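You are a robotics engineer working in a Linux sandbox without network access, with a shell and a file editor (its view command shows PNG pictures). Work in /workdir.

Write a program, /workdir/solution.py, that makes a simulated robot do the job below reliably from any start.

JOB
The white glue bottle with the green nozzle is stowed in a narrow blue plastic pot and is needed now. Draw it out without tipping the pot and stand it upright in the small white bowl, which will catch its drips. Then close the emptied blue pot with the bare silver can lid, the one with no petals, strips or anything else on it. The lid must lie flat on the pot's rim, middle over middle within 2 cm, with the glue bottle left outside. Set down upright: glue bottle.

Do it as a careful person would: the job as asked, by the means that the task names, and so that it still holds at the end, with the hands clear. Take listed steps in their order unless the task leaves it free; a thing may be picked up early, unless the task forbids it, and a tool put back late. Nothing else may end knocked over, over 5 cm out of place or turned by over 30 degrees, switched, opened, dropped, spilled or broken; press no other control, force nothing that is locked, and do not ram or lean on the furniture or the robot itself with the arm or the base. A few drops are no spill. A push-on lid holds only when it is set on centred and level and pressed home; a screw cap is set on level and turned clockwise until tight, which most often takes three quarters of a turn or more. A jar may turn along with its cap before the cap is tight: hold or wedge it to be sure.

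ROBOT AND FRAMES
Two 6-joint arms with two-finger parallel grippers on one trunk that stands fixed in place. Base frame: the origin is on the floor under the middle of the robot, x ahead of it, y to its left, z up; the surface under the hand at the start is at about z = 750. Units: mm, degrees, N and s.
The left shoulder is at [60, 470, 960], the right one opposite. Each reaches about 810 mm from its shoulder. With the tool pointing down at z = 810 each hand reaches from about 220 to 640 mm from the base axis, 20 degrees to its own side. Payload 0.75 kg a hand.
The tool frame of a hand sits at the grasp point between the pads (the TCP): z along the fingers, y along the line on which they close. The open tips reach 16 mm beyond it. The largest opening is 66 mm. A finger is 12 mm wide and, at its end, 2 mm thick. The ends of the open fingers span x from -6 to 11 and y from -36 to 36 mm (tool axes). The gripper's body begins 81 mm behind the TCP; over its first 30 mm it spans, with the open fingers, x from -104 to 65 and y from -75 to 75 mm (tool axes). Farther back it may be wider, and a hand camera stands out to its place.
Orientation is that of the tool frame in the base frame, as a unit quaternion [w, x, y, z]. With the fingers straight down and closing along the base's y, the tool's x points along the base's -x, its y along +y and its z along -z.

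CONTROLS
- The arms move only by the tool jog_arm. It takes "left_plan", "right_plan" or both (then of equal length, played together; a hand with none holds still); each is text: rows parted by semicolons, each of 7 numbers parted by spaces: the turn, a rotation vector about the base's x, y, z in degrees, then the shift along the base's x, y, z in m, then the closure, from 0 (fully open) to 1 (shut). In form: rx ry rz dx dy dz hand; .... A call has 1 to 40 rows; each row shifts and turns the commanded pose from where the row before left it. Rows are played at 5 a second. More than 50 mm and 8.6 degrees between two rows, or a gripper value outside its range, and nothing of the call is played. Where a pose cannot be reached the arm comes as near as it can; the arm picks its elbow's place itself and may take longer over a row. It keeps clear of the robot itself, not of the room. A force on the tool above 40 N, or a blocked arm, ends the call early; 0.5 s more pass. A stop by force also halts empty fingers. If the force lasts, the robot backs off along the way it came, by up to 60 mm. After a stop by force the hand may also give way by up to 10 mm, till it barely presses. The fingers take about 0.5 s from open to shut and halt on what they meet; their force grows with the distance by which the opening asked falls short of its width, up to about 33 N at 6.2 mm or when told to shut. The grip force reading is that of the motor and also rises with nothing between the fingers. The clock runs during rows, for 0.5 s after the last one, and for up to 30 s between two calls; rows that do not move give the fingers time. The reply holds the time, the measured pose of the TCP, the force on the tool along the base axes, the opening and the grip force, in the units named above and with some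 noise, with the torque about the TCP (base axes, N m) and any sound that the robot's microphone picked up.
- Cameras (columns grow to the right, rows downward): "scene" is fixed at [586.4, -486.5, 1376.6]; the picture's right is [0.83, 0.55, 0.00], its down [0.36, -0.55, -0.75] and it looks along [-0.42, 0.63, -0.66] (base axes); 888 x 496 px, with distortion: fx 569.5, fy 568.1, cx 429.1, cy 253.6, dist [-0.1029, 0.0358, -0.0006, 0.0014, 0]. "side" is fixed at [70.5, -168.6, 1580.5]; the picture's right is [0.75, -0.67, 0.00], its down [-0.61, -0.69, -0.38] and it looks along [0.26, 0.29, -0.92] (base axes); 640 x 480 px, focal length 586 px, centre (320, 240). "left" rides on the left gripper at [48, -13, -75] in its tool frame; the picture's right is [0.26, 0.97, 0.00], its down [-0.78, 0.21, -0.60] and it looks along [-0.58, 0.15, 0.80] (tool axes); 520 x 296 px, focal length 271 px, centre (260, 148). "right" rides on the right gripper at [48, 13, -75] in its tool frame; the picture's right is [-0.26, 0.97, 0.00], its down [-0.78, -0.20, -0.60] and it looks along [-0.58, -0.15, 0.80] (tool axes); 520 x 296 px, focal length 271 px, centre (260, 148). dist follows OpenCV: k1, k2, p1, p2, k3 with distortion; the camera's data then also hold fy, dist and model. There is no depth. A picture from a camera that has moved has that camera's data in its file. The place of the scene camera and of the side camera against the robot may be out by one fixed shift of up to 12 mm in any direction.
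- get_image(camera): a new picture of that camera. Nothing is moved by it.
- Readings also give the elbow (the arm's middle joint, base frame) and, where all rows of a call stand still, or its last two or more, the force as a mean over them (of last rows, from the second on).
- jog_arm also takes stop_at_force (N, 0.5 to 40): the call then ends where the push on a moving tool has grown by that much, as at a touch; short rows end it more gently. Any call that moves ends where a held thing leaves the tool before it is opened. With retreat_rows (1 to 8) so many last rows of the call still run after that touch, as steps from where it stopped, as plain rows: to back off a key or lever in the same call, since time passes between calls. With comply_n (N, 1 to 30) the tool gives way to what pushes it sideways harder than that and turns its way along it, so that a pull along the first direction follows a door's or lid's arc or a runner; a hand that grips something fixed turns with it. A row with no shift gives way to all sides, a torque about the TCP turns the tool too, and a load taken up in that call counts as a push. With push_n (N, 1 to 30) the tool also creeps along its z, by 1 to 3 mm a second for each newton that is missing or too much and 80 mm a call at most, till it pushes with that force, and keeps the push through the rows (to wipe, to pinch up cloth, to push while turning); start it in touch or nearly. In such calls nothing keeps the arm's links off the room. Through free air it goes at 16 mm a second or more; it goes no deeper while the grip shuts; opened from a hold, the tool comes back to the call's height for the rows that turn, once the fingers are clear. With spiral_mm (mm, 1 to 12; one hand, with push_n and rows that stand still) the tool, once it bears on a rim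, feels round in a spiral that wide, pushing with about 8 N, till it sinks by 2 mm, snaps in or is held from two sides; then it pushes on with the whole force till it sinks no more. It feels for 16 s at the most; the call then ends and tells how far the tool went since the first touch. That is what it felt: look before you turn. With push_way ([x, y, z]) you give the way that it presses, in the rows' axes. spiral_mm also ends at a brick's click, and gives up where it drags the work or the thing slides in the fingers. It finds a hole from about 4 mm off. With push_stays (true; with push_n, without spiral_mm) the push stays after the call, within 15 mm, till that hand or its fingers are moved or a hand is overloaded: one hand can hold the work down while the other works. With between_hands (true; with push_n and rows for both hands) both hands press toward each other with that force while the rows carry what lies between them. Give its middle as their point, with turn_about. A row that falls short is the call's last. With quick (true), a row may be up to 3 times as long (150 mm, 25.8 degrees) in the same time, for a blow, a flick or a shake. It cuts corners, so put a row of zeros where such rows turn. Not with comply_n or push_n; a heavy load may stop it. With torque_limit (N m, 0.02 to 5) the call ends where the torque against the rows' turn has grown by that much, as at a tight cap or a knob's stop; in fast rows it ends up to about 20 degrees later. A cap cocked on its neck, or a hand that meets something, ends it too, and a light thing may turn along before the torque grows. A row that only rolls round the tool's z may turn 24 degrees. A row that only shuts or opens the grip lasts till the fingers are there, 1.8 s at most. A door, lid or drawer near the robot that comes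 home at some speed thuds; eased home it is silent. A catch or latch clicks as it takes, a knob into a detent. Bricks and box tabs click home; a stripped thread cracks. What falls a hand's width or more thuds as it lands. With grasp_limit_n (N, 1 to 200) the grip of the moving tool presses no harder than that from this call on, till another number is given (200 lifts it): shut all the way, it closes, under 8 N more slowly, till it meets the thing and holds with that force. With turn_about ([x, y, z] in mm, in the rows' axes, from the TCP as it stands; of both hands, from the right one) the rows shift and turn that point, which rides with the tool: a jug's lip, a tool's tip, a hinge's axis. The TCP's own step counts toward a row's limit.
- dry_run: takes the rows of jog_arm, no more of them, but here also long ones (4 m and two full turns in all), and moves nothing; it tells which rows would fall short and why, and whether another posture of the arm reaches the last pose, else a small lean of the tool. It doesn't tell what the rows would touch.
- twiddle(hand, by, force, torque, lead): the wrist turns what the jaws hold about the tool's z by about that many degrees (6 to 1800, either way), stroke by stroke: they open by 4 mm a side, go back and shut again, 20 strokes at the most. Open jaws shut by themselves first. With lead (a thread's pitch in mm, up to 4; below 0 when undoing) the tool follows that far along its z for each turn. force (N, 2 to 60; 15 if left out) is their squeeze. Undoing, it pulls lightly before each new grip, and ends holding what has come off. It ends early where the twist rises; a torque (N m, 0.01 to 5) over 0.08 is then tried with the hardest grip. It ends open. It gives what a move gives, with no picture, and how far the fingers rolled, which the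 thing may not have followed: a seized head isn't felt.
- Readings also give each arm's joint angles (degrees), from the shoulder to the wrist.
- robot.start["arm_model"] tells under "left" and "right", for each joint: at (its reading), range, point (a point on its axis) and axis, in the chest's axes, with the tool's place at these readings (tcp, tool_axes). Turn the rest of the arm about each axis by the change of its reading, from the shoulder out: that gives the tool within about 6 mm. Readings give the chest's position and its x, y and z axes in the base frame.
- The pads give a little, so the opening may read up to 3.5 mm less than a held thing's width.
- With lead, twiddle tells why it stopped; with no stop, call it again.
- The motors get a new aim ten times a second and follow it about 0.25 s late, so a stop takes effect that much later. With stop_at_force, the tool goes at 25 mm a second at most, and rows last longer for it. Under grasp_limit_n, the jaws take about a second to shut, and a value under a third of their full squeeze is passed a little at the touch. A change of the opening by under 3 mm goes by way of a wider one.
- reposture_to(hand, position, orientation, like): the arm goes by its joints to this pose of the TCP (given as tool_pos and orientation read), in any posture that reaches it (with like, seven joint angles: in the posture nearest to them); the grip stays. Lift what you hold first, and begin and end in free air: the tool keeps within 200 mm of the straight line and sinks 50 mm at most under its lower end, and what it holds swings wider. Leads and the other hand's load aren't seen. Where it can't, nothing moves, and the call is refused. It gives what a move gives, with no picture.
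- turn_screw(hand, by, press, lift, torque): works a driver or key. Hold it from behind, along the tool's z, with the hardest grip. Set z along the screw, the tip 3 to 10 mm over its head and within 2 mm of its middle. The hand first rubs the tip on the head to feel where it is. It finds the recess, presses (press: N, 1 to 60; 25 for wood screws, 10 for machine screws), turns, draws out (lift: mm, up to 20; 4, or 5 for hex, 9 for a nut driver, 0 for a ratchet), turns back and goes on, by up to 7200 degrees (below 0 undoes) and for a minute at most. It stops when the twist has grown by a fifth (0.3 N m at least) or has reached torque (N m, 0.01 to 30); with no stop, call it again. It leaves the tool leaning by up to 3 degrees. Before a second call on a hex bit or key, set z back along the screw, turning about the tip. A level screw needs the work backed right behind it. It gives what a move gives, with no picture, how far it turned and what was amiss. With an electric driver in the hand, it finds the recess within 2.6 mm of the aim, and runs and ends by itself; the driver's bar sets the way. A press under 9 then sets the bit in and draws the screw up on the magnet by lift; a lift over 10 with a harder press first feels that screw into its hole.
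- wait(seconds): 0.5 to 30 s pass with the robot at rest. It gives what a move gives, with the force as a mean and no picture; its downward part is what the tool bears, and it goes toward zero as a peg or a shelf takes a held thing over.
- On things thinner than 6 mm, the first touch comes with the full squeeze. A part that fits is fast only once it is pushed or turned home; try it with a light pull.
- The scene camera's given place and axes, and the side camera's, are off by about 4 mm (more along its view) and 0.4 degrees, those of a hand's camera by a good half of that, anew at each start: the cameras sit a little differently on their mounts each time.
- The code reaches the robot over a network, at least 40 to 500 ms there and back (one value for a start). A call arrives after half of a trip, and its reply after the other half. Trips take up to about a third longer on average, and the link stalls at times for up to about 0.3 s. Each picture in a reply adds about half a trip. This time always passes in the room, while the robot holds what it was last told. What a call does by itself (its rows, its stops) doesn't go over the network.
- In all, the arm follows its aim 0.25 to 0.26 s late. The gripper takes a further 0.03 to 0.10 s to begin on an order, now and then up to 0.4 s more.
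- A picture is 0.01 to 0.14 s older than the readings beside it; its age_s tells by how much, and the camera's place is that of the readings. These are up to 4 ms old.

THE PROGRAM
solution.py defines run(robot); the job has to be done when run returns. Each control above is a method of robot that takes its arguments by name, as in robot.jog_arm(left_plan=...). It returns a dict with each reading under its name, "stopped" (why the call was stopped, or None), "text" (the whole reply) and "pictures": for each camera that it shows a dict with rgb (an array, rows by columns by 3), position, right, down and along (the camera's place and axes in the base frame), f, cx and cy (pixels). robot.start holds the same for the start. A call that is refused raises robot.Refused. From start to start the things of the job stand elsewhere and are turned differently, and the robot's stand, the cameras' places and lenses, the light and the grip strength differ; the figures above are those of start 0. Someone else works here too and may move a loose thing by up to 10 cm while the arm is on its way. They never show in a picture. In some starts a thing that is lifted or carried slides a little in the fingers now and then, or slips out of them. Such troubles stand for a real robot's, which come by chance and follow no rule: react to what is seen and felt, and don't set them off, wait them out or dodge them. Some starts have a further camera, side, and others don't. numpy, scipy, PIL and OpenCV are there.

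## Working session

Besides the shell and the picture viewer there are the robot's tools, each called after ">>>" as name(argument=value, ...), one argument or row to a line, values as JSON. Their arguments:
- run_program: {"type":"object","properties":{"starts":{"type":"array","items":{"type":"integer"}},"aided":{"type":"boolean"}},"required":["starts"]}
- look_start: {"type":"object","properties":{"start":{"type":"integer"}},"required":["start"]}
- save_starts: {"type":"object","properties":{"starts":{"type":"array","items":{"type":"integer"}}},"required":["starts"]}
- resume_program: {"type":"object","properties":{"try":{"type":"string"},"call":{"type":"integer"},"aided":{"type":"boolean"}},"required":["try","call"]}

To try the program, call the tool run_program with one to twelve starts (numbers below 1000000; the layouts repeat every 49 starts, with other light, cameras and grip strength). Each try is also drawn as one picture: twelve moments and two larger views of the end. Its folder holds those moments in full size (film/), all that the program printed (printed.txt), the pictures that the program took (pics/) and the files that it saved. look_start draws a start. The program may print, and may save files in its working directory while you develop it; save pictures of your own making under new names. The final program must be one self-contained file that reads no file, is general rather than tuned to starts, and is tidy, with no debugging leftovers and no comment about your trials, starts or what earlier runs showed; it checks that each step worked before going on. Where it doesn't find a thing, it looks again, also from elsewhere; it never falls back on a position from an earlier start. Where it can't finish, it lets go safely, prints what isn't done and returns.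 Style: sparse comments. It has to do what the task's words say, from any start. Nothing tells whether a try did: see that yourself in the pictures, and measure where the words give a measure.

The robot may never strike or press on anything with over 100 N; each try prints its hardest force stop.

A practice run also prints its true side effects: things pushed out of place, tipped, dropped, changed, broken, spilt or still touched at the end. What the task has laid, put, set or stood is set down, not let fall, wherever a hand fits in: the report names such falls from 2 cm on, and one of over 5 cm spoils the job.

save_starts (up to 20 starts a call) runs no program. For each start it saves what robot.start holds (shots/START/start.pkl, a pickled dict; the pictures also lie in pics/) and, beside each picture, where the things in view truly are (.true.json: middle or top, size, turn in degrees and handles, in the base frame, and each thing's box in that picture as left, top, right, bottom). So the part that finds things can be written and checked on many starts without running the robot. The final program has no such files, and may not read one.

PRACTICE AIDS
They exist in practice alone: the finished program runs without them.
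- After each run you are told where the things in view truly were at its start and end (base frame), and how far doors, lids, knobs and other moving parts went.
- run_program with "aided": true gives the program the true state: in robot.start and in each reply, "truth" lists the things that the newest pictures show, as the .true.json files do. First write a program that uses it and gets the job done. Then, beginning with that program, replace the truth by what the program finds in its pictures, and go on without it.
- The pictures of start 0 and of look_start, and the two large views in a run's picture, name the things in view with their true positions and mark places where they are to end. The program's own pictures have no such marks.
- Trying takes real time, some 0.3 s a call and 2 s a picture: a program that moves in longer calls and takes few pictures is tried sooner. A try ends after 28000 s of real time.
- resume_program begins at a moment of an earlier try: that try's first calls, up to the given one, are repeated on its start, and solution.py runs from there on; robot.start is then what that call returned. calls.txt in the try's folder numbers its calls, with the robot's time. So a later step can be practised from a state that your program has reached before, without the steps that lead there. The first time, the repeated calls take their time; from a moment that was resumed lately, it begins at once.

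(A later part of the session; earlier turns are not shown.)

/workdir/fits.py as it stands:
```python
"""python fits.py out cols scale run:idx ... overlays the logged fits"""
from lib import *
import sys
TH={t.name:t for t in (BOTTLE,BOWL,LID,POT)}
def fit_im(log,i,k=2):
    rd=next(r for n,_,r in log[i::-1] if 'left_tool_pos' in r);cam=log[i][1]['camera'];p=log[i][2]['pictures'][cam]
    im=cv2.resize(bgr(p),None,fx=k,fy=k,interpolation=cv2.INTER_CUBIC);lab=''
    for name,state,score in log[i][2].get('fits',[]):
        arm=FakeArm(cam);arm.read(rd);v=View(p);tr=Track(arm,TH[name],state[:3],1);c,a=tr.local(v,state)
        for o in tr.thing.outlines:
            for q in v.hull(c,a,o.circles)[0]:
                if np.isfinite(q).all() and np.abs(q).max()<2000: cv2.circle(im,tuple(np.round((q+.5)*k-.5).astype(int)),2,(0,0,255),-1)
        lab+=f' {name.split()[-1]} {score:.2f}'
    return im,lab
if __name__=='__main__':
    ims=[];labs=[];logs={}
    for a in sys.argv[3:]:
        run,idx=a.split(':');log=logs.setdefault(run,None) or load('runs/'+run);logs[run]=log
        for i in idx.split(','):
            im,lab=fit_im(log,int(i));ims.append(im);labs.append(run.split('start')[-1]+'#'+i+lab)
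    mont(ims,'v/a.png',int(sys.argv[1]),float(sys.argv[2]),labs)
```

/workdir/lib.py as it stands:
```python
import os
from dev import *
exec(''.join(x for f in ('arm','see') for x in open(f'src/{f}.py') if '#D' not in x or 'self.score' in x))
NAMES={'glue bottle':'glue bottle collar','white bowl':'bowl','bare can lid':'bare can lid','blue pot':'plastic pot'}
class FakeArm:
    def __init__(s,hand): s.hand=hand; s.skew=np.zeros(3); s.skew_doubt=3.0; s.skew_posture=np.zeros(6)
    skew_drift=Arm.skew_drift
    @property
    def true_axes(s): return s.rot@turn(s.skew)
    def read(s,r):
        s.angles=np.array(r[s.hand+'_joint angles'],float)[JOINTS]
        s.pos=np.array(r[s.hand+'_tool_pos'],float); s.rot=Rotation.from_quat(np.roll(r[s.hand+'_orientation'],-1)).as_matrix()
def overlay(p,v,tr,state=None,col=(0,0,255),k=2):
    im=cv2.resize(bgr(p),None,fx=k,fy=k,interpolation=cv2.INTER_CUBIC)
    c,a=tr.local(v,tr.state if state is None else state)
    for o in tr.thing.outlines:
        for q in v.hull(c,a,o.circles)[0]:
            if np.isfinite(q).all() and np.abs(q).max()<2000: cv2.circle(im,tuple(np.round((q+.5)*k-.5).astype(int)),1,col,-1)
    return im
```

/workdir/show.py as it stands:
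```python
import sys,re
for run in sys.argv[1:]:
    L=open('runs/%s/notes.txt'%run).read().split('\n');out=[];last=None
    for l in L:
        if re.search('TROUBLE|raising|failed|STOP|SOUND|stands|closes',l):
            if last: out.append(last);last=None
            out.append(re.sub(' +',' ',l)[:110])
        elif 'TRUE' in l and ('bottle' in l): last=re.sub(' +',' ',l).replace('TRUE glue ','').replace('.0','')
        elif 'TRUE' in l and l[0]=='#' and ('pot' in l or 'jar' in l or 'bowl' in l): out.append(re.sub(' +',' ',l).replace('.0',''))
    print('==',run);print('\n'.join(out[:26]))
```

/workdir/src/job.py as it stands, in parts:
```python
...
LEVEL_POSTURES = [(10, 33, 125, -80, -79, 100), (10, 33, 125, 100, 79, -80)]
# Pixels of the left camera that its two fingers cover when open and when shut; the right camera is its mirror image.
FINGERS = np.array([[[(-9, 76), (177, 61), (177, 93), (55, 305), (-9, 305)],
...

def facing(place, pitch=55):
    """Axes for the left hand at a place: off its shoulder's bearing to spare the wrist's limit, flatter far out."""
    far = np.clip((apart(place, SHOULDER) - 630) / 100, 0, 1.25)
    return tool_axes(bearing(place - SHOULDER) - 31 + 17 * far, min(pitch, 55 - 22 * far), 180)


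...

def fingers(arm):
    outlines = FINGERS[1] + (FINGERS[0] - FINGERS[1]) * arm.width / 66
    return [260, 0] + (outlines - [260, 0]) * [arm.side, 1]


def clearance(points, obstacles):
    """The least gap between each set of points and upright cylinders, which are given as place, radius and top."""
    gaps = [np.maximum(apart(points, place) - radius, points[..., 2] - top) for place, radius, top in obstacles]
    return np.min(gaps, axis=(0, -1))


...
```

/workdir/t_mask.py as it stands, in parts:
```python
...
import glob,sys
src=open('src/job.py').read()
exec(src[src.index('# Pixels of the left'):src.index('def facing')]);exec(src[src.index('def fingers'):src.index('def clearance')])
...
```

>>> run_program(
  starts=[33,34,35,36,37,38,39,40,41,42],
  aided=true,
)

```text
start 33: the program ran to its end; ended at 258 s after 128 calls; force stops 0; side effects: none; picture: runs/024_start33/film.png
truly, at the start (base frame, mm): glue bottle middle [520.0, 90.0, 812.0], turned -90.0 degrees; bead bowl top [287.0, 80.0, 757.0], turned 75.0 degrees; bare can lid middle [430.0, -110.0, 836.0], turned -90.0 degrees; plastic pot middle [520.0, 90.0, 796.0], turned -90.0 degrees; bead jar middle [430.0, -110.0, 792.0], turned -90.0 degrees; glue nozzle middle [520.0, 90.0, 883.0], turned to 180.0 degrees (shut 0.0, open 180.0); glue bottle collar middle [520.0, 90.0, 865.0], turned -90.0 degrees; bowl middle [287.0, 80.0, 769.0], turned 75.0 degrees; paper sheet middle [620.0, -220.0, 751.0]; paper rose middle [651.0, 170.0, 802.0], turned -90.0 degrees; paper sheet middle [633.0, -49.0, 750.0]; hot glue stick middle [581.0, 438.0, 884.0], slid to 0.0 (shut 0.0, open 44.0); paper scrap middle [674.0, 200.0, 790.0]; glue gun switch middle [621.0, 445.0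, 907.0], slid to 0.0 (shut 0.0, open 12.0); can lid with two petals middle [709.0, -119.0, 791.0], turned -90.0 degrees; paper scrap middle [692.0, 175.0, 790.0]
truly, at the end (base frame, mm): glue bottle middle [285.0, 75.0, 815.0], turned -110.0 degrees; bead bowl top [288.0, 78.0, 757.0], turned 75.0 degrees; bare can lid middle [520.0, 81.0, 843.0], turned -86.0 degrees; plastic pot middle [521.0, 88.0, 796.0], turned -90.0 degrees; glue nozzle middle [285.0, 75.0, 886.0], turned to 180.0 degrees (shut 0.0, open 180.0); glue bottle collar middle [285.0, 75.0, 868.0], turned -110.0 degrees; bowl middle [288.0, 78.0, 769.0], turned 75.0 degrees; bead jar middle [430.0, -111.0, 792.0], turned -91.0 degrees; paper sheet middle [633.0, -49.0, 750.0]; paper rose middle [716.0, 46.0, 801.0], turned -90.0 degrees; paper rose middle [651.0, 170.0, 802.0], turned -90.0 degrees; can lid with two petals middle [709.0, -119.0, 791.0], turned -90.0 degrees; pencil middle [747.0, 10.0, 793.0], turned 68.0 degrees; tassel stand middle [722.0, 167.0, 838.0], turned -90.0 degrees; paper petal middle [744.0, -94.0, 801.0]; paper scrap middle [692.0, 175.0, 790.0]
truly, parts that move: glue nozzle turns from 0 (shut) to 180 (open) degrees: 180 at the start, 180 to 180 on the way, 180 at the end; hot glue stick slides from 0 (shut) to 44 (open) mm: 0 at the start, 0 to 0 on the way, 0 at the end; glue gun switch slides from 0 (shut) to 12 (open) mm: 0 at the start, 0 to 0 on the way, 0 at the end; glue gun trigger slides from 0 (shut) to 10 (open) mm: -0 at the start, -0 to -0 on the way, -0 at the end

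start 34: the program ran to its end; ended at 248 s after 122 calls; force stops 0; side effects: none; picture: runs/024_start34/film.png
truly, at the start (base frame, mm): glue bottle middle [470.0, -10.0, 812.0], turned -90.0 degrees; bead bowl top [356.0, -78.0, 757.0], turned -51.0 degrees; bare can lid middle [380.0, -210.0, 836.0], turned -90.0 degrees; plastic pot middle [470.0, -10.0, 796.0], turned -90.0 degrees; glue nozzle middle [470.0, -10.0, 883.0], turned to 180.0 degrees (shut 0.0, open 180.0); glue bottle collar middle [470.0, -10.0, 865.0], turned -90.0 degrees; bead jar middle [380.0, -210.0, 792.0], turned -90.0 degrees; bowl middle [356.0, -78.0, 769.0], turned -51.0 degrees; hot glue stick middle [531.0, 338.0, 884.0], slid to 0.0 (shut 0.0, open 44.0); paper rose middle [601.0, 70.0, 802.0], turned -90.0 degrees; paper sheet middle [570.0, -320.0, 751.0]; glue gun switch middle [571.0, 345.0, 907.0], slid to 0.0 (shut 0.0, open 12.0); paper scrap middle [624.0, 100.0, 790.0]; paper scrap middle [642.0, 75.0, 790.0]; paper sheet middle [583.0, -149.0, 750.0]; tassel stand middle [672.0, 67.0, 838.0], turned -90.0 degrees
truly, at the end (base frame, mm): glue bottle middle [358.0, -81.0, 815.0], turned -101.0 degrees; bead bowl top [356.0, -78.0, 757.0], turned -51.0 degrees; bare can lid middle [473.0, -19.0, 843.0], turned -67.0 degrees; plastic pot middle [473.0, -11.0, 796.0], turned -90.0 degrees; glue nozzle middle [358.0, -81.0, 886.0], turned to 180.0 degrees (shut 0.0, open 180.0); glue bottle collar middle [358.0, -81.0, 868.0], turned -101.0 degrees; bowl middle [356.0, -78.0, 769.0], turned -51.0 degrees; bead jar middle [380.0, -210.0, 792.0], turned -90.0 degrees; paper sheet middle [583.0, -149.0, 750.0]; paper rose middle [666.0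, -54.0, 801.0], turned -90.0 degrees; paper rose middle [601.0, 70.0, 802.0], turned -90.0 degrees; pencil middle [697.0, -90.0, 793.0], turned 68.0 degrees; can lid with two petals middle [659.0, -219.0, 791.0], turned -90.0 degrees; paper petal middle [694.0, -194.0, 801.0]; tassel stand middle [672.0, 67.0, 838.0], turned -90.0 degrees; paper scrap middle [642.0, 75.0, 790.0]
truly, parts that move: glue nozzle turns from 0 (shut) to 180 (open) degrees: 180 at the start, 180 to 180 on the way, 180 at the end; hot glue stick slides from 0 (shut) to 44 (open) mm: 0 at the start, 0 to 0 on the way, 0 at the end; glue gun switch slides from 0 (shut) to 12 (open) mm: 0 at the start, 0 to 0 on the way, 0 at the end; glue gun trigger slides from 0 (shut) to 10 (open) mm: -0 at the start, -0 to -0 on the way, -0 at the end

start 35: the program ran to its end; ended at 366 s after 159 calls; force stops 0; side effects: none; picture: runs/024_start35/film.png
truly, at the start (base frame, mm): glue bottle middle [470.0, 40.0, 812.0], turned -90.0 degrees; bead bowl top [360.0, -1.0, 757.0], turned -102.0 degrees; bare can lid middle [380.0, -160.0, 836.0], turned -90.0 degrees; plastic pot middle [470.0, 40.0, 796.0], turned -90.0 degrees; glue nozzle middle [470.0, 40.0, 883.0], turned to 180.0 degrees (shut 0.0, open 180.0); glue bottle collar middle [470.0, 40.0, 865.0], turned -90.0 degrees; bowl middle [360.0, -1.0, 769.0], turned -102.0 degrees; bead jar middle [380.0, -160.0, 792.0], turned -90.0 degrees; paper rose middle [601.0, 120.0, 802.0], turned -90.0 degrees; hot glue stick middle [531.0, 388.0, 884.0], slid to 0.0 (shut 0.0, open 44.0); paper scrap middle [624.0, 150.0, 790.0]; glue gun switch middle [571.0, 395.0, 907.0], slid to 0.0 (shut 0.0, open 12.0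); paper scrap middle [642.0, 125.0, 790.0]; tassel stand middle [672.0, 117.0, 838.0], turned -90.0 degrees; wiping cloth middle [649.0, 203.0, 751.0]; glue gun middle [621.0, 404.0, 838.0], turned 10.0 degrees
truly, at the end (base frame, mm): glue bottle middle [362.0, -5.0, 815.0], turned -98.0 degrees; bare can lid middle [473.0, 36.0, 843.0], turned -64.0 degrees; plastic pot middle [471.0, 40.0, 796.0], turned -90.0 degrees; glue nozzle middle [362.0, -5.0, 886.0], turned to 180.0 degrees (shut 0.0, open 180.0); glue bottle collar middle [362.0, -5.0, 868.0], turned -98.0 degrees; bowl middle [360.0, -2.0, 769.0], turned -101.0 degrees; bead jar middle [380.0, -160.0, 792.0], turned -90.0 degrees; paper rose middle [666.0, -4.0, 801.0], turned -90.0 degrees; paper sheet middle [583.0, -99.0, 750.0]; paper rose middle [601.0, 120.0, 802.0], turned -90.0 degrees; pencil middle [697.0, -40.0, 793.0], turned 68.0 degrees; can lid with two petals middle [659.0, -169.0, 791.0], turned -90.0 degrees; tassel stand middle [672.0, 117.0, 838.0], turned -90.0 degrees; paper petal middle [694.0, -144.0, 801.0]; paper scrap middle [642.0, 125.0, 790.0]; paper petal middle [703.0, -166.0, 802.0]
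truly, parts that move: glue nozzle turns from 0 (shut) to 180 (open) degrees: 180 at the start, 180 to 180 on the way, 180 at the end; hot glue stick slides from 0 (shut) to 44 (open) mm: 0 at the start, 0 to 0 on the way, 0 at the end; glue gun switch slides from 0 (shut) to 12 (open) mm: 0 at the start, 0 to 0 on the way, 0 at the end; glue gun trigger slides from 0 (shut) to 10 (open) mm: -0 at the start, -0 to -0 on the way, -0 at the end

start 36: the program ran to its end; ended at 236 s after 112 calls; force stops 0; side effects: none; picture: runs/024_start36/film.png
truly, at the start (base frame, mm): glue bottle middle [470.0, 90.0, 812.0], turned -90.0 degrees; bead bowl top [299.0, 163.0, 757.0], turned 25.0 degrees; bare can lid middle [380.0, -110.0, 836.0], turned -90.0 degrees; plastic pot middle [470.0, 90.0, 796.0], turned -90.0 degrees; glue nozzle middle [470.0, 90.0, 883.0], turned to 180.0 degrees (shut 0.0, open 180.0); glue bottle collar middle [470.0, 90.0, 865.0], turned -90.0 degrees; bead jar middle [380.0, -110.0, 792.0], turned -90.0 degrees; bowl middle [299.0, 163.0, 769.0], turned 25.0 degrees; hot glue stick middle [531.0, 438.0, 884.0], slid to 0.0 (shut 0.0, open 44.0); glue gun switch middle [570.0, 445.0, 907.0], slid to 0.0 (shut 0.0, open 12.0); paper rose middle [601.0, 170.0, 802.0], turned -90.0 degrees; glue gun middle [621.0, 454.0, 838.0], turned 10.0 degrees; paper scrap middle [624.0, 200.0, 790.0]; glue gun trigger middle [616.0, 453.0, 849.0], slid to -0.0 (shut 0.0, open 10.0); paper scrap middle [642.0, 175.0, 790.0]; tassel stand middle [672.0, 167.0, 838.0], turned -90.0 degrees
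truly, at the end (base frame, mm): glue bottle middle [297.0, 160.0, 815.0], turned -97.0 degrees; bead bowl top [299.0, 163.0, 757.0], turned 26.0 degrees; bare can lid middle [468.0, 84.0, 843.0], turned -75.0 degrees; plastic pot middle [471.0, 90.0, 796.0], turned -90.0 degrees; glue nozzle middle [297.0, 160.0, 886.0], turned to 180.0 degrees (shut 0.0, open 180.0); glue bottle collar middle [297.0, 160.0, 868.0], turned -97.0 degrees; bowl middle [299.0, 163.0, 769.0], turned 26.0 degrees; bead jar middle [380.0, -110.0, 792.0], turned -90.0 degrees; paper sheet middle [583.0, -49.0, 750.0]; paper rose middle [666.0, 46.0, 801.0], turned -90.0 degrees; paper rose middle [601.0, 170.0, 802.0], turned -90.0 degrees; can lid with two petals middle [660.0, -119.0, 791.0], turned -90.0 degrees; pencil middle [697.0, 10.0, 793.0], turned 68.0 degrees; tassel stand middle [672.0, 167.0, 838.0], turned -90.0 degrees; paper scrap middle [642.0, 175.0, 790.0]; paper scrap middle [624.0, 200.0, 790.0]
truly, parts that move: glue nozzle turns from 0 (shut) to 180 (open) degrees: 180 at the start, 180 to 180 on the way, 180 at the end; hot glue stick slides from 0 (shut) to 44 (open) mm: 0 at the start, 0 to 0 on the way, 0 at the end; glue gun switch slides from 0 (shut) to 12 (open) mm: 0 at the start, 0 to 0 on the way, 0 at the end; glue gun trigger slides from 0 (shut) to 10 (open) mm: -0 at the start, -0 to -0 on the way, -0 at the end

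start 37: the program ran to its end; ended at 264 s after 123 calls; force stops 0; side effects: none; picture: runs/024_start37/film.png
truly, at the start (base frame, mm): glue bottle middle [470.0, 40.0, 812.0], turned -90.0 degrees; bead bowl top [312.0, 131.0, 757.0], turned 163.0 degrees; bare can lid middle [380.0, -160.0, 836.0], turned -90.0 degrees; plastic pot middle [470.0, 40.0, 796.0], turned -90.0 degrees; bead jar middle [380.0, -160.0, 792.0], turned -90.0 degrees; glue nozzle middle [470.0, 40.0, 883.0], turned to 180.0 degrees (shut 0.0, open 180.0); glue bottle collar middle [470.0, 40.0, 865.0], turned -90.0 degrees; bowl middle [312.0, 131.0, 769.0], turned 163.0 degrees; paper sheet middle [570.0, -270.0, 751.0]; paper sheet middle [583.0, -99.0, 750.0]; can lid with two petals middle [659.0, -169.0, 791.0], turned -90.0 degrees; paper petal middle [694.0, -144.0, 801.0]; ruler middle [685.0, -254.0, 791.0], turned -121.0 degrees; paper petal middle [703.0, -166.0, 802.0]; paper rose middle [666.0, -4.0, 801.0], turned -90.0 degrees; paper strip middle [707.0, -280.0, 792.0]
truly, at the end (base frame, mm): glue bottle middle [319.0, 128.0, 815.0], turned -89.0 degrees; bead bowl top [313.0, 129.0, 757.0], turned 164.0 degrees; bare can lid middle [473.0, 32.0, 843.0], turned -65.0 degrees; plastic pot middle [472.0, 40.0, 796.0], turned -90.0 degrees; glue nozzle middle [319.0, 128.0, 886.0], turned to 180.0 degrees (shut 0.0, open 180.0); glue bottle collar middle [319.0, 128.0, 868.0], turned -89.0 degrees; bowl middle [313.0, 129.0, 769.0], turned 164.0 degrees; bead jar middle [380.0, -160.0, 792.0], turned -90.0 degrees; paper rose middle [666.0, -4.0, 801.0], turned -90.0 degrees; paper sheet middle [583.0, -99.0, 750.0]; paper rose middle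 [601.0, 120.0, 802.0], turned -90.0 degrees; pencil middle [697.0, -40.0, 793.0], turned 68.0 degrees; can lid with two petals middle [659.0, -169.0, 791.0], turned -90.0 degrees; paper petal middle [694.0, -144.0, 801.0]; tassel stand middle [672.0, 117.0, 838.0], turned -90.0 degrees; paper scrap middle [642.0, 125.0, 790.0]
truly, parts that move: glue nozzle turns from 0 (shut) to 180 (open) degrees: 180 at the start, 180 to 180 on the way, 180 at the end; hot glue stick slides from 0 (shut) to 44 (open) mm: 0 at the start, 0 to 0 on the way, 0 at the end; glue gun trigger slides from 0 (shut) to 10 (open) mm: -0 at the start, -0 to -0 on the way, -0 at the end

start 38: the program ran to its end; ended at 256 s after 116 calls; force stops 0; side effects: none; picture: runs/024_start38/film.png
truly, at the start (base frame, mm): glue bottle middle [470.0, 40.0, 812.0], turned -90.0 degrees; bead bowl top [280.0, 193.0, 757.0], turned -46.0 degrees; bare can lid middle [380.0, -160.0, 836.0], turned -90.0 degrees; plastic pot middle [470.0, 40.0, 796.0], turned -90.0 degrees; glue nozzle middle [470.0, 40.0, 883.0], turned to 180.0 degrees (shut 0.0, open 180.0); bead jar middle [380.0, -160.0, 792.0], turned -90.0 degrees; glue bottle collar middle [470.0, 40.0, 865.0], turned -90.0 degrees; bowl middle [280.0, 193.0, 769.0], turned -46.0 degrees; hot glue stick middle [531.0, 388.0, 884.0], slid to 0.0 (shut 0.0, open 44.0); glue gun switch middle [571.0, 395.0, 907.0], slid to 0.0 (shut 0.0, open 12.0); paper rose middle [601.0, 120.0, 802.0], turned -90.0 degrees; paper scrap middle [624.0, 150.0, 790.0]; glue gun middle [621.0, 404.0, 838.0], turned 10.0 degrees; glue gun trigger middle [616.0, 403.0, 849.0], slid to -0.0 (shut 0.0, open 10.0); paper scrap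 middle [642.0, 125.0, 790.0]; paper sheet middle [583.0, -99.0, 750.0]
truly, at the end (base frame, mm): glue bottle middle [282.0, 187.0, 815.0], turned -94.0 degrees; bead bowl top [281.0, 191.0, 757.0], turned -46.0 degrees; bare can lid middle [472.0, 34.0, 843.0], turned -66.0 degrees; plastic pot middle [472.0, 41.0, 796.0], turned -89.0 degrees; glue nozzle middle [282.0, 187.0, 886.0], turned to 180.0 degrees (shut 0.0, open 180.0); glue bottle collar middle [282.0, 187.0, 868.0], turned -94.0 degrees; bowl middle [281.0, 191.0, 769.0], turned -46.0 degrees; bead jar middle [380.0, -160.0, 792.0], turned -90.0 degrees; paper sheet middle [583.0, -99.0, 750.0]; paper rose middle [666.0, -4.0, 801.0], turned -90.0 degrees; paper rose middle [601.0, 120.0, 802.0], turned -90.0 degrees; pencil middle [697.0, -40.0, 793.0], turned 68.0 degrees; can lid with two petals middle [659.0, -169.0, 791.0], turned -90.0 degrees; tassel stand middle [672.0, 117.0, 838.0], turned -90.0 degrees; paper petal middle [694.0, -144.0, 801.0]; paper scrap middle [642.0, 125.0, 790.0]
truly, parts that move: glue nozzle turns from 0 (shut) to 180 (open) degrees: 180 at the start, 180 to 180 on the way, 180 at the end; hot glue stick slides from 0 (shut) to 44 (open) mm: 0 at the start, 0 to 0 on the way, 0 at the end; glue gun switch slides from 0 (shut) to 12 (open) mm: 0 at the start, 0 to 0 on the way, 0 at the end; glue gun trigger slides from 0 (shut) to 10 (open) mm: -0 at the start, -0 to -0 on the way, -0 at the end

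start 39: the program ran to its end; ended at 253 s after 113 calls; force stops 0; side effects: none; picture: runs/024_start39/film.png
truly, at the start (base frame, mm): glue bottle middle [470.0, 90.0, 812.0], turned -90.0 degrees; bead bowl top [303.0, 40.0, 757.0], turned -126.0 degrees; bare can lid middle [380.0, -110.0, 836.0], turned -90.0 degrees; plastic pot middle [470.0, 90.0, 796.0], turned -90.0 degrees; bead jar middle [380.0, -110.0, 792.0], turned -90.0 degrees; glue nozzle middle [470.0, 90.0, 883.0], turned to 180.0 degrees (shut 0.0, open 180.0); glue bottle collar middle [470.0, 90.0, 865.0], turned -90.0 degrees; bowl middle [303.0, 40.0, 769.0], turned -126.0 degrees; paper sheet middle [583.0, -49.0, 750.0]; paper sheet middle [570.0, -220.0, 751.0]; paper rose middle [601.0, 170.0, 802.0], turned -90.0 degrees; hot glue stick middle [531.0, 438.0, 884.0], slid to 0.0 (shut 0.0, open 44.0); can lid with two petals middle [659.0, -119.0, 791.0], turned -90.0 degrees; paper scrap middle [624.0, 200.0, 790.0]; paper petal middle [694.0, -94.0, 801.0]; paper rose middle [666.0, 46.0, 801.0], turned -90.0 degrees
truly, at the end (base frame, mm): glue bottle middle [304.0, 36.0, 815.0], turned -101.0 degrees; bead bowl top [303.0, 39.0, 757.0], turned -126.0 degrees; bare can lid middle [472.0, 84.0, 843.0], turned -64.0 degrees; plastic pot middle [472.0, 89.0, 796.0], turned -91.0 degrees; glue nozzle middle [304.0, 36.0, 886.0], turned to 180.0 degrees (shut 0.0, open 180.0); glue bottle collar middle [304.0, 36.0, 868.0], turned -101.0 degrees; bowl middle [303.0, 39.0, 769.0], turned -126.0 degrees; bead jar middle [380.0, -110.0, 792.0], turned -90.0 degrees; paper sheet middle [583.0, -49.0, 750.0]; paper rose middle [666.0, 46.0, 801.0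], turned -90.0 degrees; paper rose middle [601.0, 170.0, 802.0], turned -90.0 degrees; pencil middle [697.0, 10.0, 793.0], turned 68.0 degrees; can lid with two petals middle [659.0, -119.0, 791.0], turned -90.0 degrees; tassel stand middle [672.0, 167.0, 838.0], turned -90.0 degrees; paper petal middle [694.0, -94.0, 801.0]; paper scrap middle [722.0, -23.0, 790.0]
truly, parts that move: glue nozzle turns from 0 (shut) to 180 (open) degrees: 180 at the start, 180 to 180 on the way, 180 at the end; hot glue stick slides from 0 (shut) to 44 (open) mm: 0 at the start, 0 to 0 on the way, 0 at the end; glue gun trigger slides from 0 (shut) to 10 (open) mm: -0 at the start, -0 to -0 on the way, -0 at the end

start 40: the program ran to its end; ended at 253 s after 122 calls; force stops 0; side effects: none; picture: runs/024_start40/film.png
truly, at the start (base frame, mm): glue bottle middle [470.0, 90.0, 812.0], turned -90.0 degrees; bead bowl top [324.0, 267.0, 757.0], turned 82.0 degrees; bare can lid middle [380.0, -110.0, 836.0], turned -90.0 degrees; plastic pot middle [470.0, 90.0, 796.0], turned -90.0 degrees; glue nozzle middle [470.0, 90.0, 883.0], turned to 180.0 degrees (shut 0.0, open 180.0); glue bottle collar middle [470.0, 90.0, 865.0], turned -90.0 degrees; hot glue stick middle [531.0, 438.0, 884.0], slid to 0.0 (shut 0.0, open 44.0); bowl middle [324.0, 267.0, 769.0], turned 82.0 degrees; glue gun switch middle [571.0, 445.0, 907.0], slid to 0.0 (shut 0.0, open 12.0); bead jar middle [380.0, -110.0, 792.0], turned -90.0 degrees; paper rose middle [601.0, 170.0, 802.0], turned -90.0 degrees; glue gun middle [621.0, 454.0, 838.0], turned 10.0 degrees; paper scrap middle [624.0, 200.0, 790.0]; glue gun trigger middle [616.0, 453.0, 849.0], slid to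 -0.0 (shut 0.0, open 10.0); paper scrap middle [642.0, 175.0, 790.0]; tassel stand middle [672.0, 167.0, 838.0], turned -90.0 degrees
truly, at the end (base frame, mm): glue bottle middle [326.0, 268.0, 815.0], turned -71.0 degrees; bead bowl top [325.0, 266.0, 757.0], turned 83.0 degrees; bare can lid middle [469.0, 80.0, 843.0], turned -74.0 degrees; plastic pot middle [470.0, 83.0, 796.0], turned -89.0 degrees; glue nozzle middle [326.0, 268.0, 886.0], turned to 180.0 degrees (shut 0.0, open 180.0); glue bottle collar middle [326.0, 268.0, 868.0], turned -71.0 degrees; bowl middle [325.0, 266.0, 769.0], turned 83.0 degrees; bead jar middle [380.0, -110.0, 792.0], turned -90.0 degrees; paper sheet middle [583.0, -49.0, 750.0]; paper rose middle [666.0, 46.0, 801.0], turned -90.0 degrees; hot glue stick middle [531.0, 438.0, 884.0], slid to 0.0 (shut 0.0, open 44.0); paper rose middle [601.0, 170.0, 802.0], turned -90.0 degrees; can lid with two petals middle [659.0, -119.0, 791.0], turned -90.0 degrees; pencil middle [697.0, 10.0, 793.0], turned 68.0 degrees; glue gun switch middle [571.0, 445.0, 907.0], slid to 0.0 (shut 0.0, open 12.0); paper petal middle [694.0, -94.0, 801.0]
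truly, parts that move: glue nozzle turns from 0 (shut) to 180 (open) degrees: 180 at the start, 180 to 180 on the way, 180 at the end; hot glue stick slides from 0 (shut) to 44 (open) mm: 0 at the start, 0 to 0 on the way, 0 at the end; glue gun switch slides from 0 (shut) to 12 (open) mm: 0 at the start, 0 to 0 on the way, 0 at the end; glue gun trigger slides from 0 (shut) to 10 (open) mm: -0 at the start, -0 to -0 on the way, -0 at the end

start 41: the program ran to its end; ended at 221 s after 103 calls; force stops 0; side effects: none; picture: runs/024_start41/film.png
truly, at the start (base frame, mm): glue bottle middle [520.0, 40.0, 812.0], turned -90.0 degrees; bead bowl top [405.0, -3.0, 757.0], turned 18.0 degrees; bare can lid middle [430.0, -160.0, 836.0], turned -90.0 degrees; plastic pot middle [520.0, 40.0, 796.0], turned -90.0 degrees; glue nozzle middle [520.0, 40.0, 883.0], turned to 180.0 degrees (shut 0.0, open 180.0); glue bottle collar middle [520.0, 40.0, 865.0], turned -90.0 degrees; bead jar middle [430.0, -160.0, 792.0], turned -90.0 degrees; bowl middle [405.0, -3.0, 769.0], turned 18.0 degrees; hot glue stick middle [581.0, 388.0, 884.0], slid to 0.0 (shut 0.0, open 44.0); paper rose middle [651.0, 120.0, 802.0], turned -90.0 degrees; paper sheet middle [620.0, -270.0, 751.0]; glue gun switch middle [621.0, 395.0, 907.0], slid to 0.0 (shut 0.0, open 12.0); paper scrap middle [674.0, 150.0, 790.0]; paper sheet middle [633.0, -99.0, 750.0]; paper scrap middle [692.0, 125.0, 790.0]; can lid with two petals middle [709.0, -169.0, 791.0], turned -90.0 degrees
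truly, at the end (base frame, mm): glue bottle middle [404.0, -7.0, 815.0], turned -89.0 degrees; bare can lid middle [519.0, 35.0, 843.0], turned -74.0 degrees; plastic pot middle [520.0, 40.0, 796.0], turned -90.0 degrees; glue nozzle middle [404.0, -7.0, 886.0], turned to 180.0 degrees (shut 0.0, open 180.0); glue bottle collar middle [404.0, -7.0, 868.0], turned -89.0 degrees; bowl middle [405.0, -4.0, 769.0], turned 19.0 degrees; paper sheet middle [633.0, -99.0, 750.0]; paper rose middle [716.0, -4.0, 801.0], turned -90.0 degrees; paper rose middle [651.0, 120.0, 802.0], turned -90.0 degrees; can lid with two petals middle [709.0, -169.0, 791.0], turned -90.0 degrees; pencil middle [747.0, -40.0, 793.0], turned 68.0 degrees; tassel stand middle [722.0, 117.0, 838.0], turned -90.0 degrees; paper petal middle [744.0, -144.0, 801.0]; paper scrap middle [692.0, 125.0, 790.0]; paper scrap middle [674.0, 150.0, 790.0]; paper petal middle [753.0, -166.0, 802.0]
truly, parts that move: glue nozzle turns from 0 (shut) to 180 (open) degrees: 180 at the start, 180 to 180 on the way, 180 at the end; hot glue stick slides from 0 (shut) to 44 (open) mm: 0 at the start, 0 to 0 on the way, 0 at the end; glue gun switch slides from 0 (shut) to 12 (open) mm: 0 at the start, 0 to 0 on the way, 0 at the end; glue gun trigger slides from 0 (shut) to 10 (open) mm: -0 at the start, -0 to -0 on the way, -0 at the end

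start 42: the program ran to its end; ended at 249 s after 120 calls; force stops 0; side effects: none; picture: runs/024_start42/film.png
truly, at the start (base frame, mm): glue bottle middle [470.0, 40.0, 812.0], turned -90.0 degrees; bead bowl top [331.0, 97.0, 757.0], turned 51.0 degrees; bare can lid middle [380.0, -160.0, 836.0], turned -90.0 degrees; plastic pot middle [470.0, 40.0, 796.0], turned -90.0 degrees; glue nozzle middle [470.0, 40.0, 883.0], turned to 180.0 degrees (shut 0.0, open 180.0); glue bottle collar middle [470.0, 40.0, 865.0], turned -90.0 degrees; bead jar middle [380.0, -160.0, 792.0], turned -90.0 degrees; bowl middle [331.0, 97.0, 769.0], turned 51.0 degrees; hot glue stick middle [531.0, 388.0, 884.0], slid to 0.0 (shut 0.0, open 44.0); glue gun switch middle [571.0, 395.0, 907.0], slid to 0.0 (shut 0.0, open 12.0); paper rose middle [601.0, 120.0, 802.0], turned -90.0 degrees; paper scrap middle [624.0, 150.0, 790.0]; paper sheet middle [583.0, -99.0, 750.0]; paper sheet middle [570.0, -270.0, 751.0]; paper scrap middle [642.0, 125.0, 790.0]; glue gun middle [621.0, 404.0, 838.0], turned 10.0 degrees
truly, at the end (base frame, mm): glue bottle middle [329.0, 95.0, 815.0], turned -98.0 degrees; bead bowl top [331.0, 96.0, 757.0], turned 51.0 degrees; bare can lid middle [474.0, 33.0, 843.0], turned -66.0 degrees; plastic pot middle [473.0, 40.0, 796.0], turned -92.0 degrees; glue nozzle middle [329.0, 95.0, 886.0], turned to 180.0 degrees (shut 0.0, open 180.0); glue bottle collar middle [329.0, 95.0, 868.0], turned -98.0 degrees; bowl middle [331.0, 96.0, 769.0], turned 51.0 degrees; bead jar middle [380.0, -160.0, 792.0], turned -90.0 degrees; paper sheet middle [583.0, -99.0, 750.0]; paper rose middle [666.0, -4.0, 801.0], turned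 -90.0 degrees; paper rose middle [601.0, 120.0, 802.0], turned -90.0 degrees; can lid with two petals middle [659.0, -169.0, 791.0], turned -90.0 degrees; pencil middle [697.0, -40.0, 793.0], turned 68.0 degrees; paper petal middle [694.0, -144.0, 801.0]; tassel stand middle [672.0, 117.0, 838.0], turned -90.0 degrees; paper petal middle [703.0, -166.0, 802.0]
truly, parts that move: glue nozzle turns from 0 (shut) to 180 (open) degrees: 180 at the start, 180 to 180 on the way, 180 at the end; hot glue stick slides from 0 (shut) to 44 (open) mm: 0 at the start, 0 to 0 on the way, 0 at the end; glue gun switch slides from 0 (shut) to 12 (open) mm: 0 at the start, 0 to 0 on the way, 0 at the end; glue gun trigger slides from 0 (shut) to 10 (open) mm: -0 at the start, -0 to -0 on the way, -0 at the end
```

```bash
cd /workdir && python rep.py 024; for s in 33 34 35 36 37 38 39 40 41 42; do echo $s $(grep -h "grip \|hold" runs/024_start$s/notes.txt | sed -n '1p;$p' | tr -s ' ') $(grep -h "stands" runs/024_start$s/notes.txt| cut -d' ' -f3- | tr -s ' '); done; python show.py 024_start35
```

```text
 33 t1 foot(-3,-3) plan(9,80,4,100) ld(-4,-2) ld(-1,-6) END bot(-3,-3,46)t0 lid(-1,-7,47)t0 | lbowl.83 lbottle.45 rlid.82 lpot.78 llid.77
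 34 t2 foot(2,-2) plan(32,100,4,100) ld(0,-3) ld(0,-7) END bot(2,-3,46)t0 lid(0,-8,47)t0 | lbowl.82 lbottle.39 rlid.59 lpot.42 llid.59
 35 t1 [33 white bowl was lost from sight] t1 foot(2,-5) plan(34,100,4,100) ld(2,-5) END bot(2,-3,46)t0 lid(2,-4,47)t0 | lbowl.69 lbottle.48 rlid.77 lpot.67 llid.65
 36 t1 foot(-3,-3) plan(26,90,10,100) ld(-2,-6) END bot(-2,-3,46)t0 lid(-3,-6,47)t0 | lbowl.72 lbottle.48 rlid.62 lpot.73 llid.72
 37 t1 foot(2,-3) plan(36,100,4,100) ld(1,-3) ld(1,-8) END bot(6,-1,46)t0 lid(1,-8,47)t0 | lbowl.80 lbottle.48 rlid.80 lpot.49 llid.70
 38 t1 foot(0,-4) plan(36,100,4,100) ld(-1,-8) END bot(1,-4,46)t0 lid(0,-7,47)t0 | lbowl.73 lbottle.50 rlid.76 lpot.59 llid.71
 39 t1 foot(0,-2) plan(36,100,10,100) ld(0,-5) END bot(1,-3,46)t0 lid(0,-5,47)t0 | lbowl.84 lbottle.48 rlid.71 lpot.58 llid.77
 40 t0 foot(0,1) plan(26,90,10,100) ld(-1,-3) ld(-1,-3) END bot(1,2,46)t0 lid(-1,-3,47)t0 pot:7mm,1deg,t0 | lbowl.87 lbottle.47 rlid.72 lpot.60 llid.78
 41 t0 foot(-1,-3) plan(26,90,10,100) ld(-1,-5) END bot(-1,-3,46)t0 lid(-1,-5,47)t0 | lbowl.84 lbottle.41 rlid.47 lpot.60 llid.81
 42 t1 foot(-2,-2) plan(32,100,4,100) ld(0,-4) ld(1,-8) END bot(-2,-1,46)t0 lid(1,-7,47)t0 | lbowl.79 lbottle.50 rlid.83 lpot.56 llid.84
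33 #28 grip [-55.5 -0.2 89.9] #49 hold [-56.7 0. 88.4] True [-2.2 -3.1 70.8] True [-2. -3.7 71.8]
34 #24 grip [-53.9 1.6 88.7] #45 hold [-52.5 4.6 89.3] True [ 0.7 -2.6 70.4] True [ 0.6 -3.3 69.1]
35 #27 grip [-52.4 0.2 88.1] #92 hold [-50.4 0.3 87.8] True [ 1. -3. 68.3] True [-0.5 -3.1 66.2]
36 #22 grip [-51.8 -0. 88.7] #45 hold [-54.2 1.9 90.9] True [-0.7 -2.7 69.5] True [-1. -3. 68.7]
37 #22 grip [-53.5 -0.8 88.3] #46 hold [-44.9 6.7 93.7] True [ 2.4 -2.9 67.6] True [ 3.1 -3. 67. ]
38 #25 grip [-54.3 -1.6 89.2] #50 hold [-55.3 -1.5 90.3] True [-0.3 -3.3 71.5] True [ 0.7 -3.8 71.6]
39 #25 grip [-53.2 -1.2 88.1] #49 hold [-52.1 2.7 86.8] True [ 0.4 -2.7 68. ] True [ 0.6 -3. 69.9]
40 #23 grip [-53.1 -0.4 88.8] #46 hold [-57.1 3.6 87.9] True [-0.1 -0.7 71.2] True [ 0.1 -0.5 72. ]
41 #23 grip [-53. -1.6 86.2] #43 hold [-52. 0.2 84.6] True [-1. -2.9 69.7] True [-1.1 -3.8 69.9]
42 #21 grip [-53.2 0. 87.4] #41 hold [-52.9 1.2 87.1] True [-0.9 -1.3 72.2] True [-0.7 -1.6 72.4]
== 024_start35
#32 bottle [364, 2, 868] tilt 1 yaw -100
#33 TROUBLE the white bowl was lost from sight
#94 bottle [362, -5, 815] tilt 0 yaw -98
#100 stands True [ 1. -3. 68.3]
#153 closes [ 2.9 -4.5 1. ] [ 3. -5.7 -0.9] [ 0.2 0.2 57. ]
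#157 stands True [-0.5 -3.1 66.2]
```

```bash
cd /workdir && grep -n "see" runs/024_start35/notes.txt | sed -n 7,12p | cut -c1-100; grep "see right" runs/024_start41/notes.txt runs/024_start34/notes.txt | cut -c25-130; cat >> lib.py <<'E'
_src=open('src/job.py').read()
exec(_src[_src.index('# Pixels of the left'):_src.index('def facing')]);exec(_src[_src.index('def fingers'):_src.index('def clearance')])
E
a=$(grep "see right" runs/024_start41/notes.txt | sort -k7 | head -1 | cut -d' ' -f1 | tr -d '#'); b=$(grep "see right" runs/024_start34/notes.txt | sort -k7 | head -1 | cut -d' ' -f1| tr -d '#'); python fits.py 2 0.7 024_start35:33,81 024_start41:$a 024_start34:$b
```

```text
21:#23   see left glue bottle 0.73 [469.6  39.6 863.1   0.1  -0.   -2.2   1.9  -2.3] way 34
23:#27   see left glue bottle 0.74 [469.7  39.4 863.5   0.1  -0.   -2.3   2.   -2.2] way 2
31:#33   see left glue bottle 0.73 [365.8   0.9 919.6  -2.    0.9  -2.3   2.   -2.2] way 0
33:#33   see left white bowl 0.31 [359.3  -2.1 788.9  -0.   -0.   -1.6   1.2  -1.8] way 68
36:#37   see left glue bottle 0.72 [366.5   0.9 991.6  -0.   -0.3  -2.3   2.   -2.2] way 0
40:#39   see left glue bottle 0.74 [261.3 221.  991.9  -0.7  -0.5  -2.3   2.   -2.2] way 0
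xt:#58   see right bare can lid 0.92 [ 444.3 -172.5  836.9    0.     0.     1.     0.8   -1.5] way 0
xt:#67   see right bare can lid 0.47 [ 443.8 -172.1  836.     0.     0.     0.1    0.8   -1.3] way 80
xt:#69   see right bare can lid 0.75 [ 443.7 -169.5  835.8    0.     0.    -0.1    1.4   -1.5] way 51
xt:#71   see right bare can lid 0.89 [ 442.7 -168.5  836.4    0.     0.    -0.1    2.1   -1.8] way 37
xt:#60   see right bare can lid 0.91 [ 388.9 -219.1  842.     0.     0.     4.1    0.6   -0.8] way 0
xt:#69   see right bare can lid 0.67 [ 393.2 -224.1  841.4    0.     0.     2.5    0.2    0.2] way 67
xt:#71   see right bare can lid 0.59 [ 393.1 -223.6  842.5    0.    -0.     2.4    0.5   -0.2] way 51
xt:#73   see right bare can lid 0.80 [ 390.5 -221.2  843.4    0.    -0.     2.4    2.2   -0.5] way 36
xt:#75   see right bare can lid 0.87 [ 390.3 -221.2  843.2    0.    -0.     2.3    2.2   -0.6] way 5Traceback (most recent call last):
  File "/workdir/fits.py", line 20, in <module>
    im,lab=fit_im(log,int(i));ims.append(im);labs.append(run.split('start')[-1]+'#'+i+lab)
           ~~~~~~^^^^^^^^^^^^
  File "/workdir/fits.py", line 6, in fit_im
    rd=next(r for n,_,r in log[i::-1] if 'left_tool_pos' in r);cam=log[i][1]['camera'];p=log[i][2]['pictures'][cam]
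                                                                   ~~~~~~~~~^^^^^^^^^^
KeyError: 'camera'
```

```bash
cd /workdir && python fits.py 2 0.7 024_start35:33 024_start36:$(grep -m1 "hold" runs/024_start36/notes.txt | cut -d' ' -f1 | tr -d '#') 024_start41:67 024_start34:71
```

```text
(no output)
```

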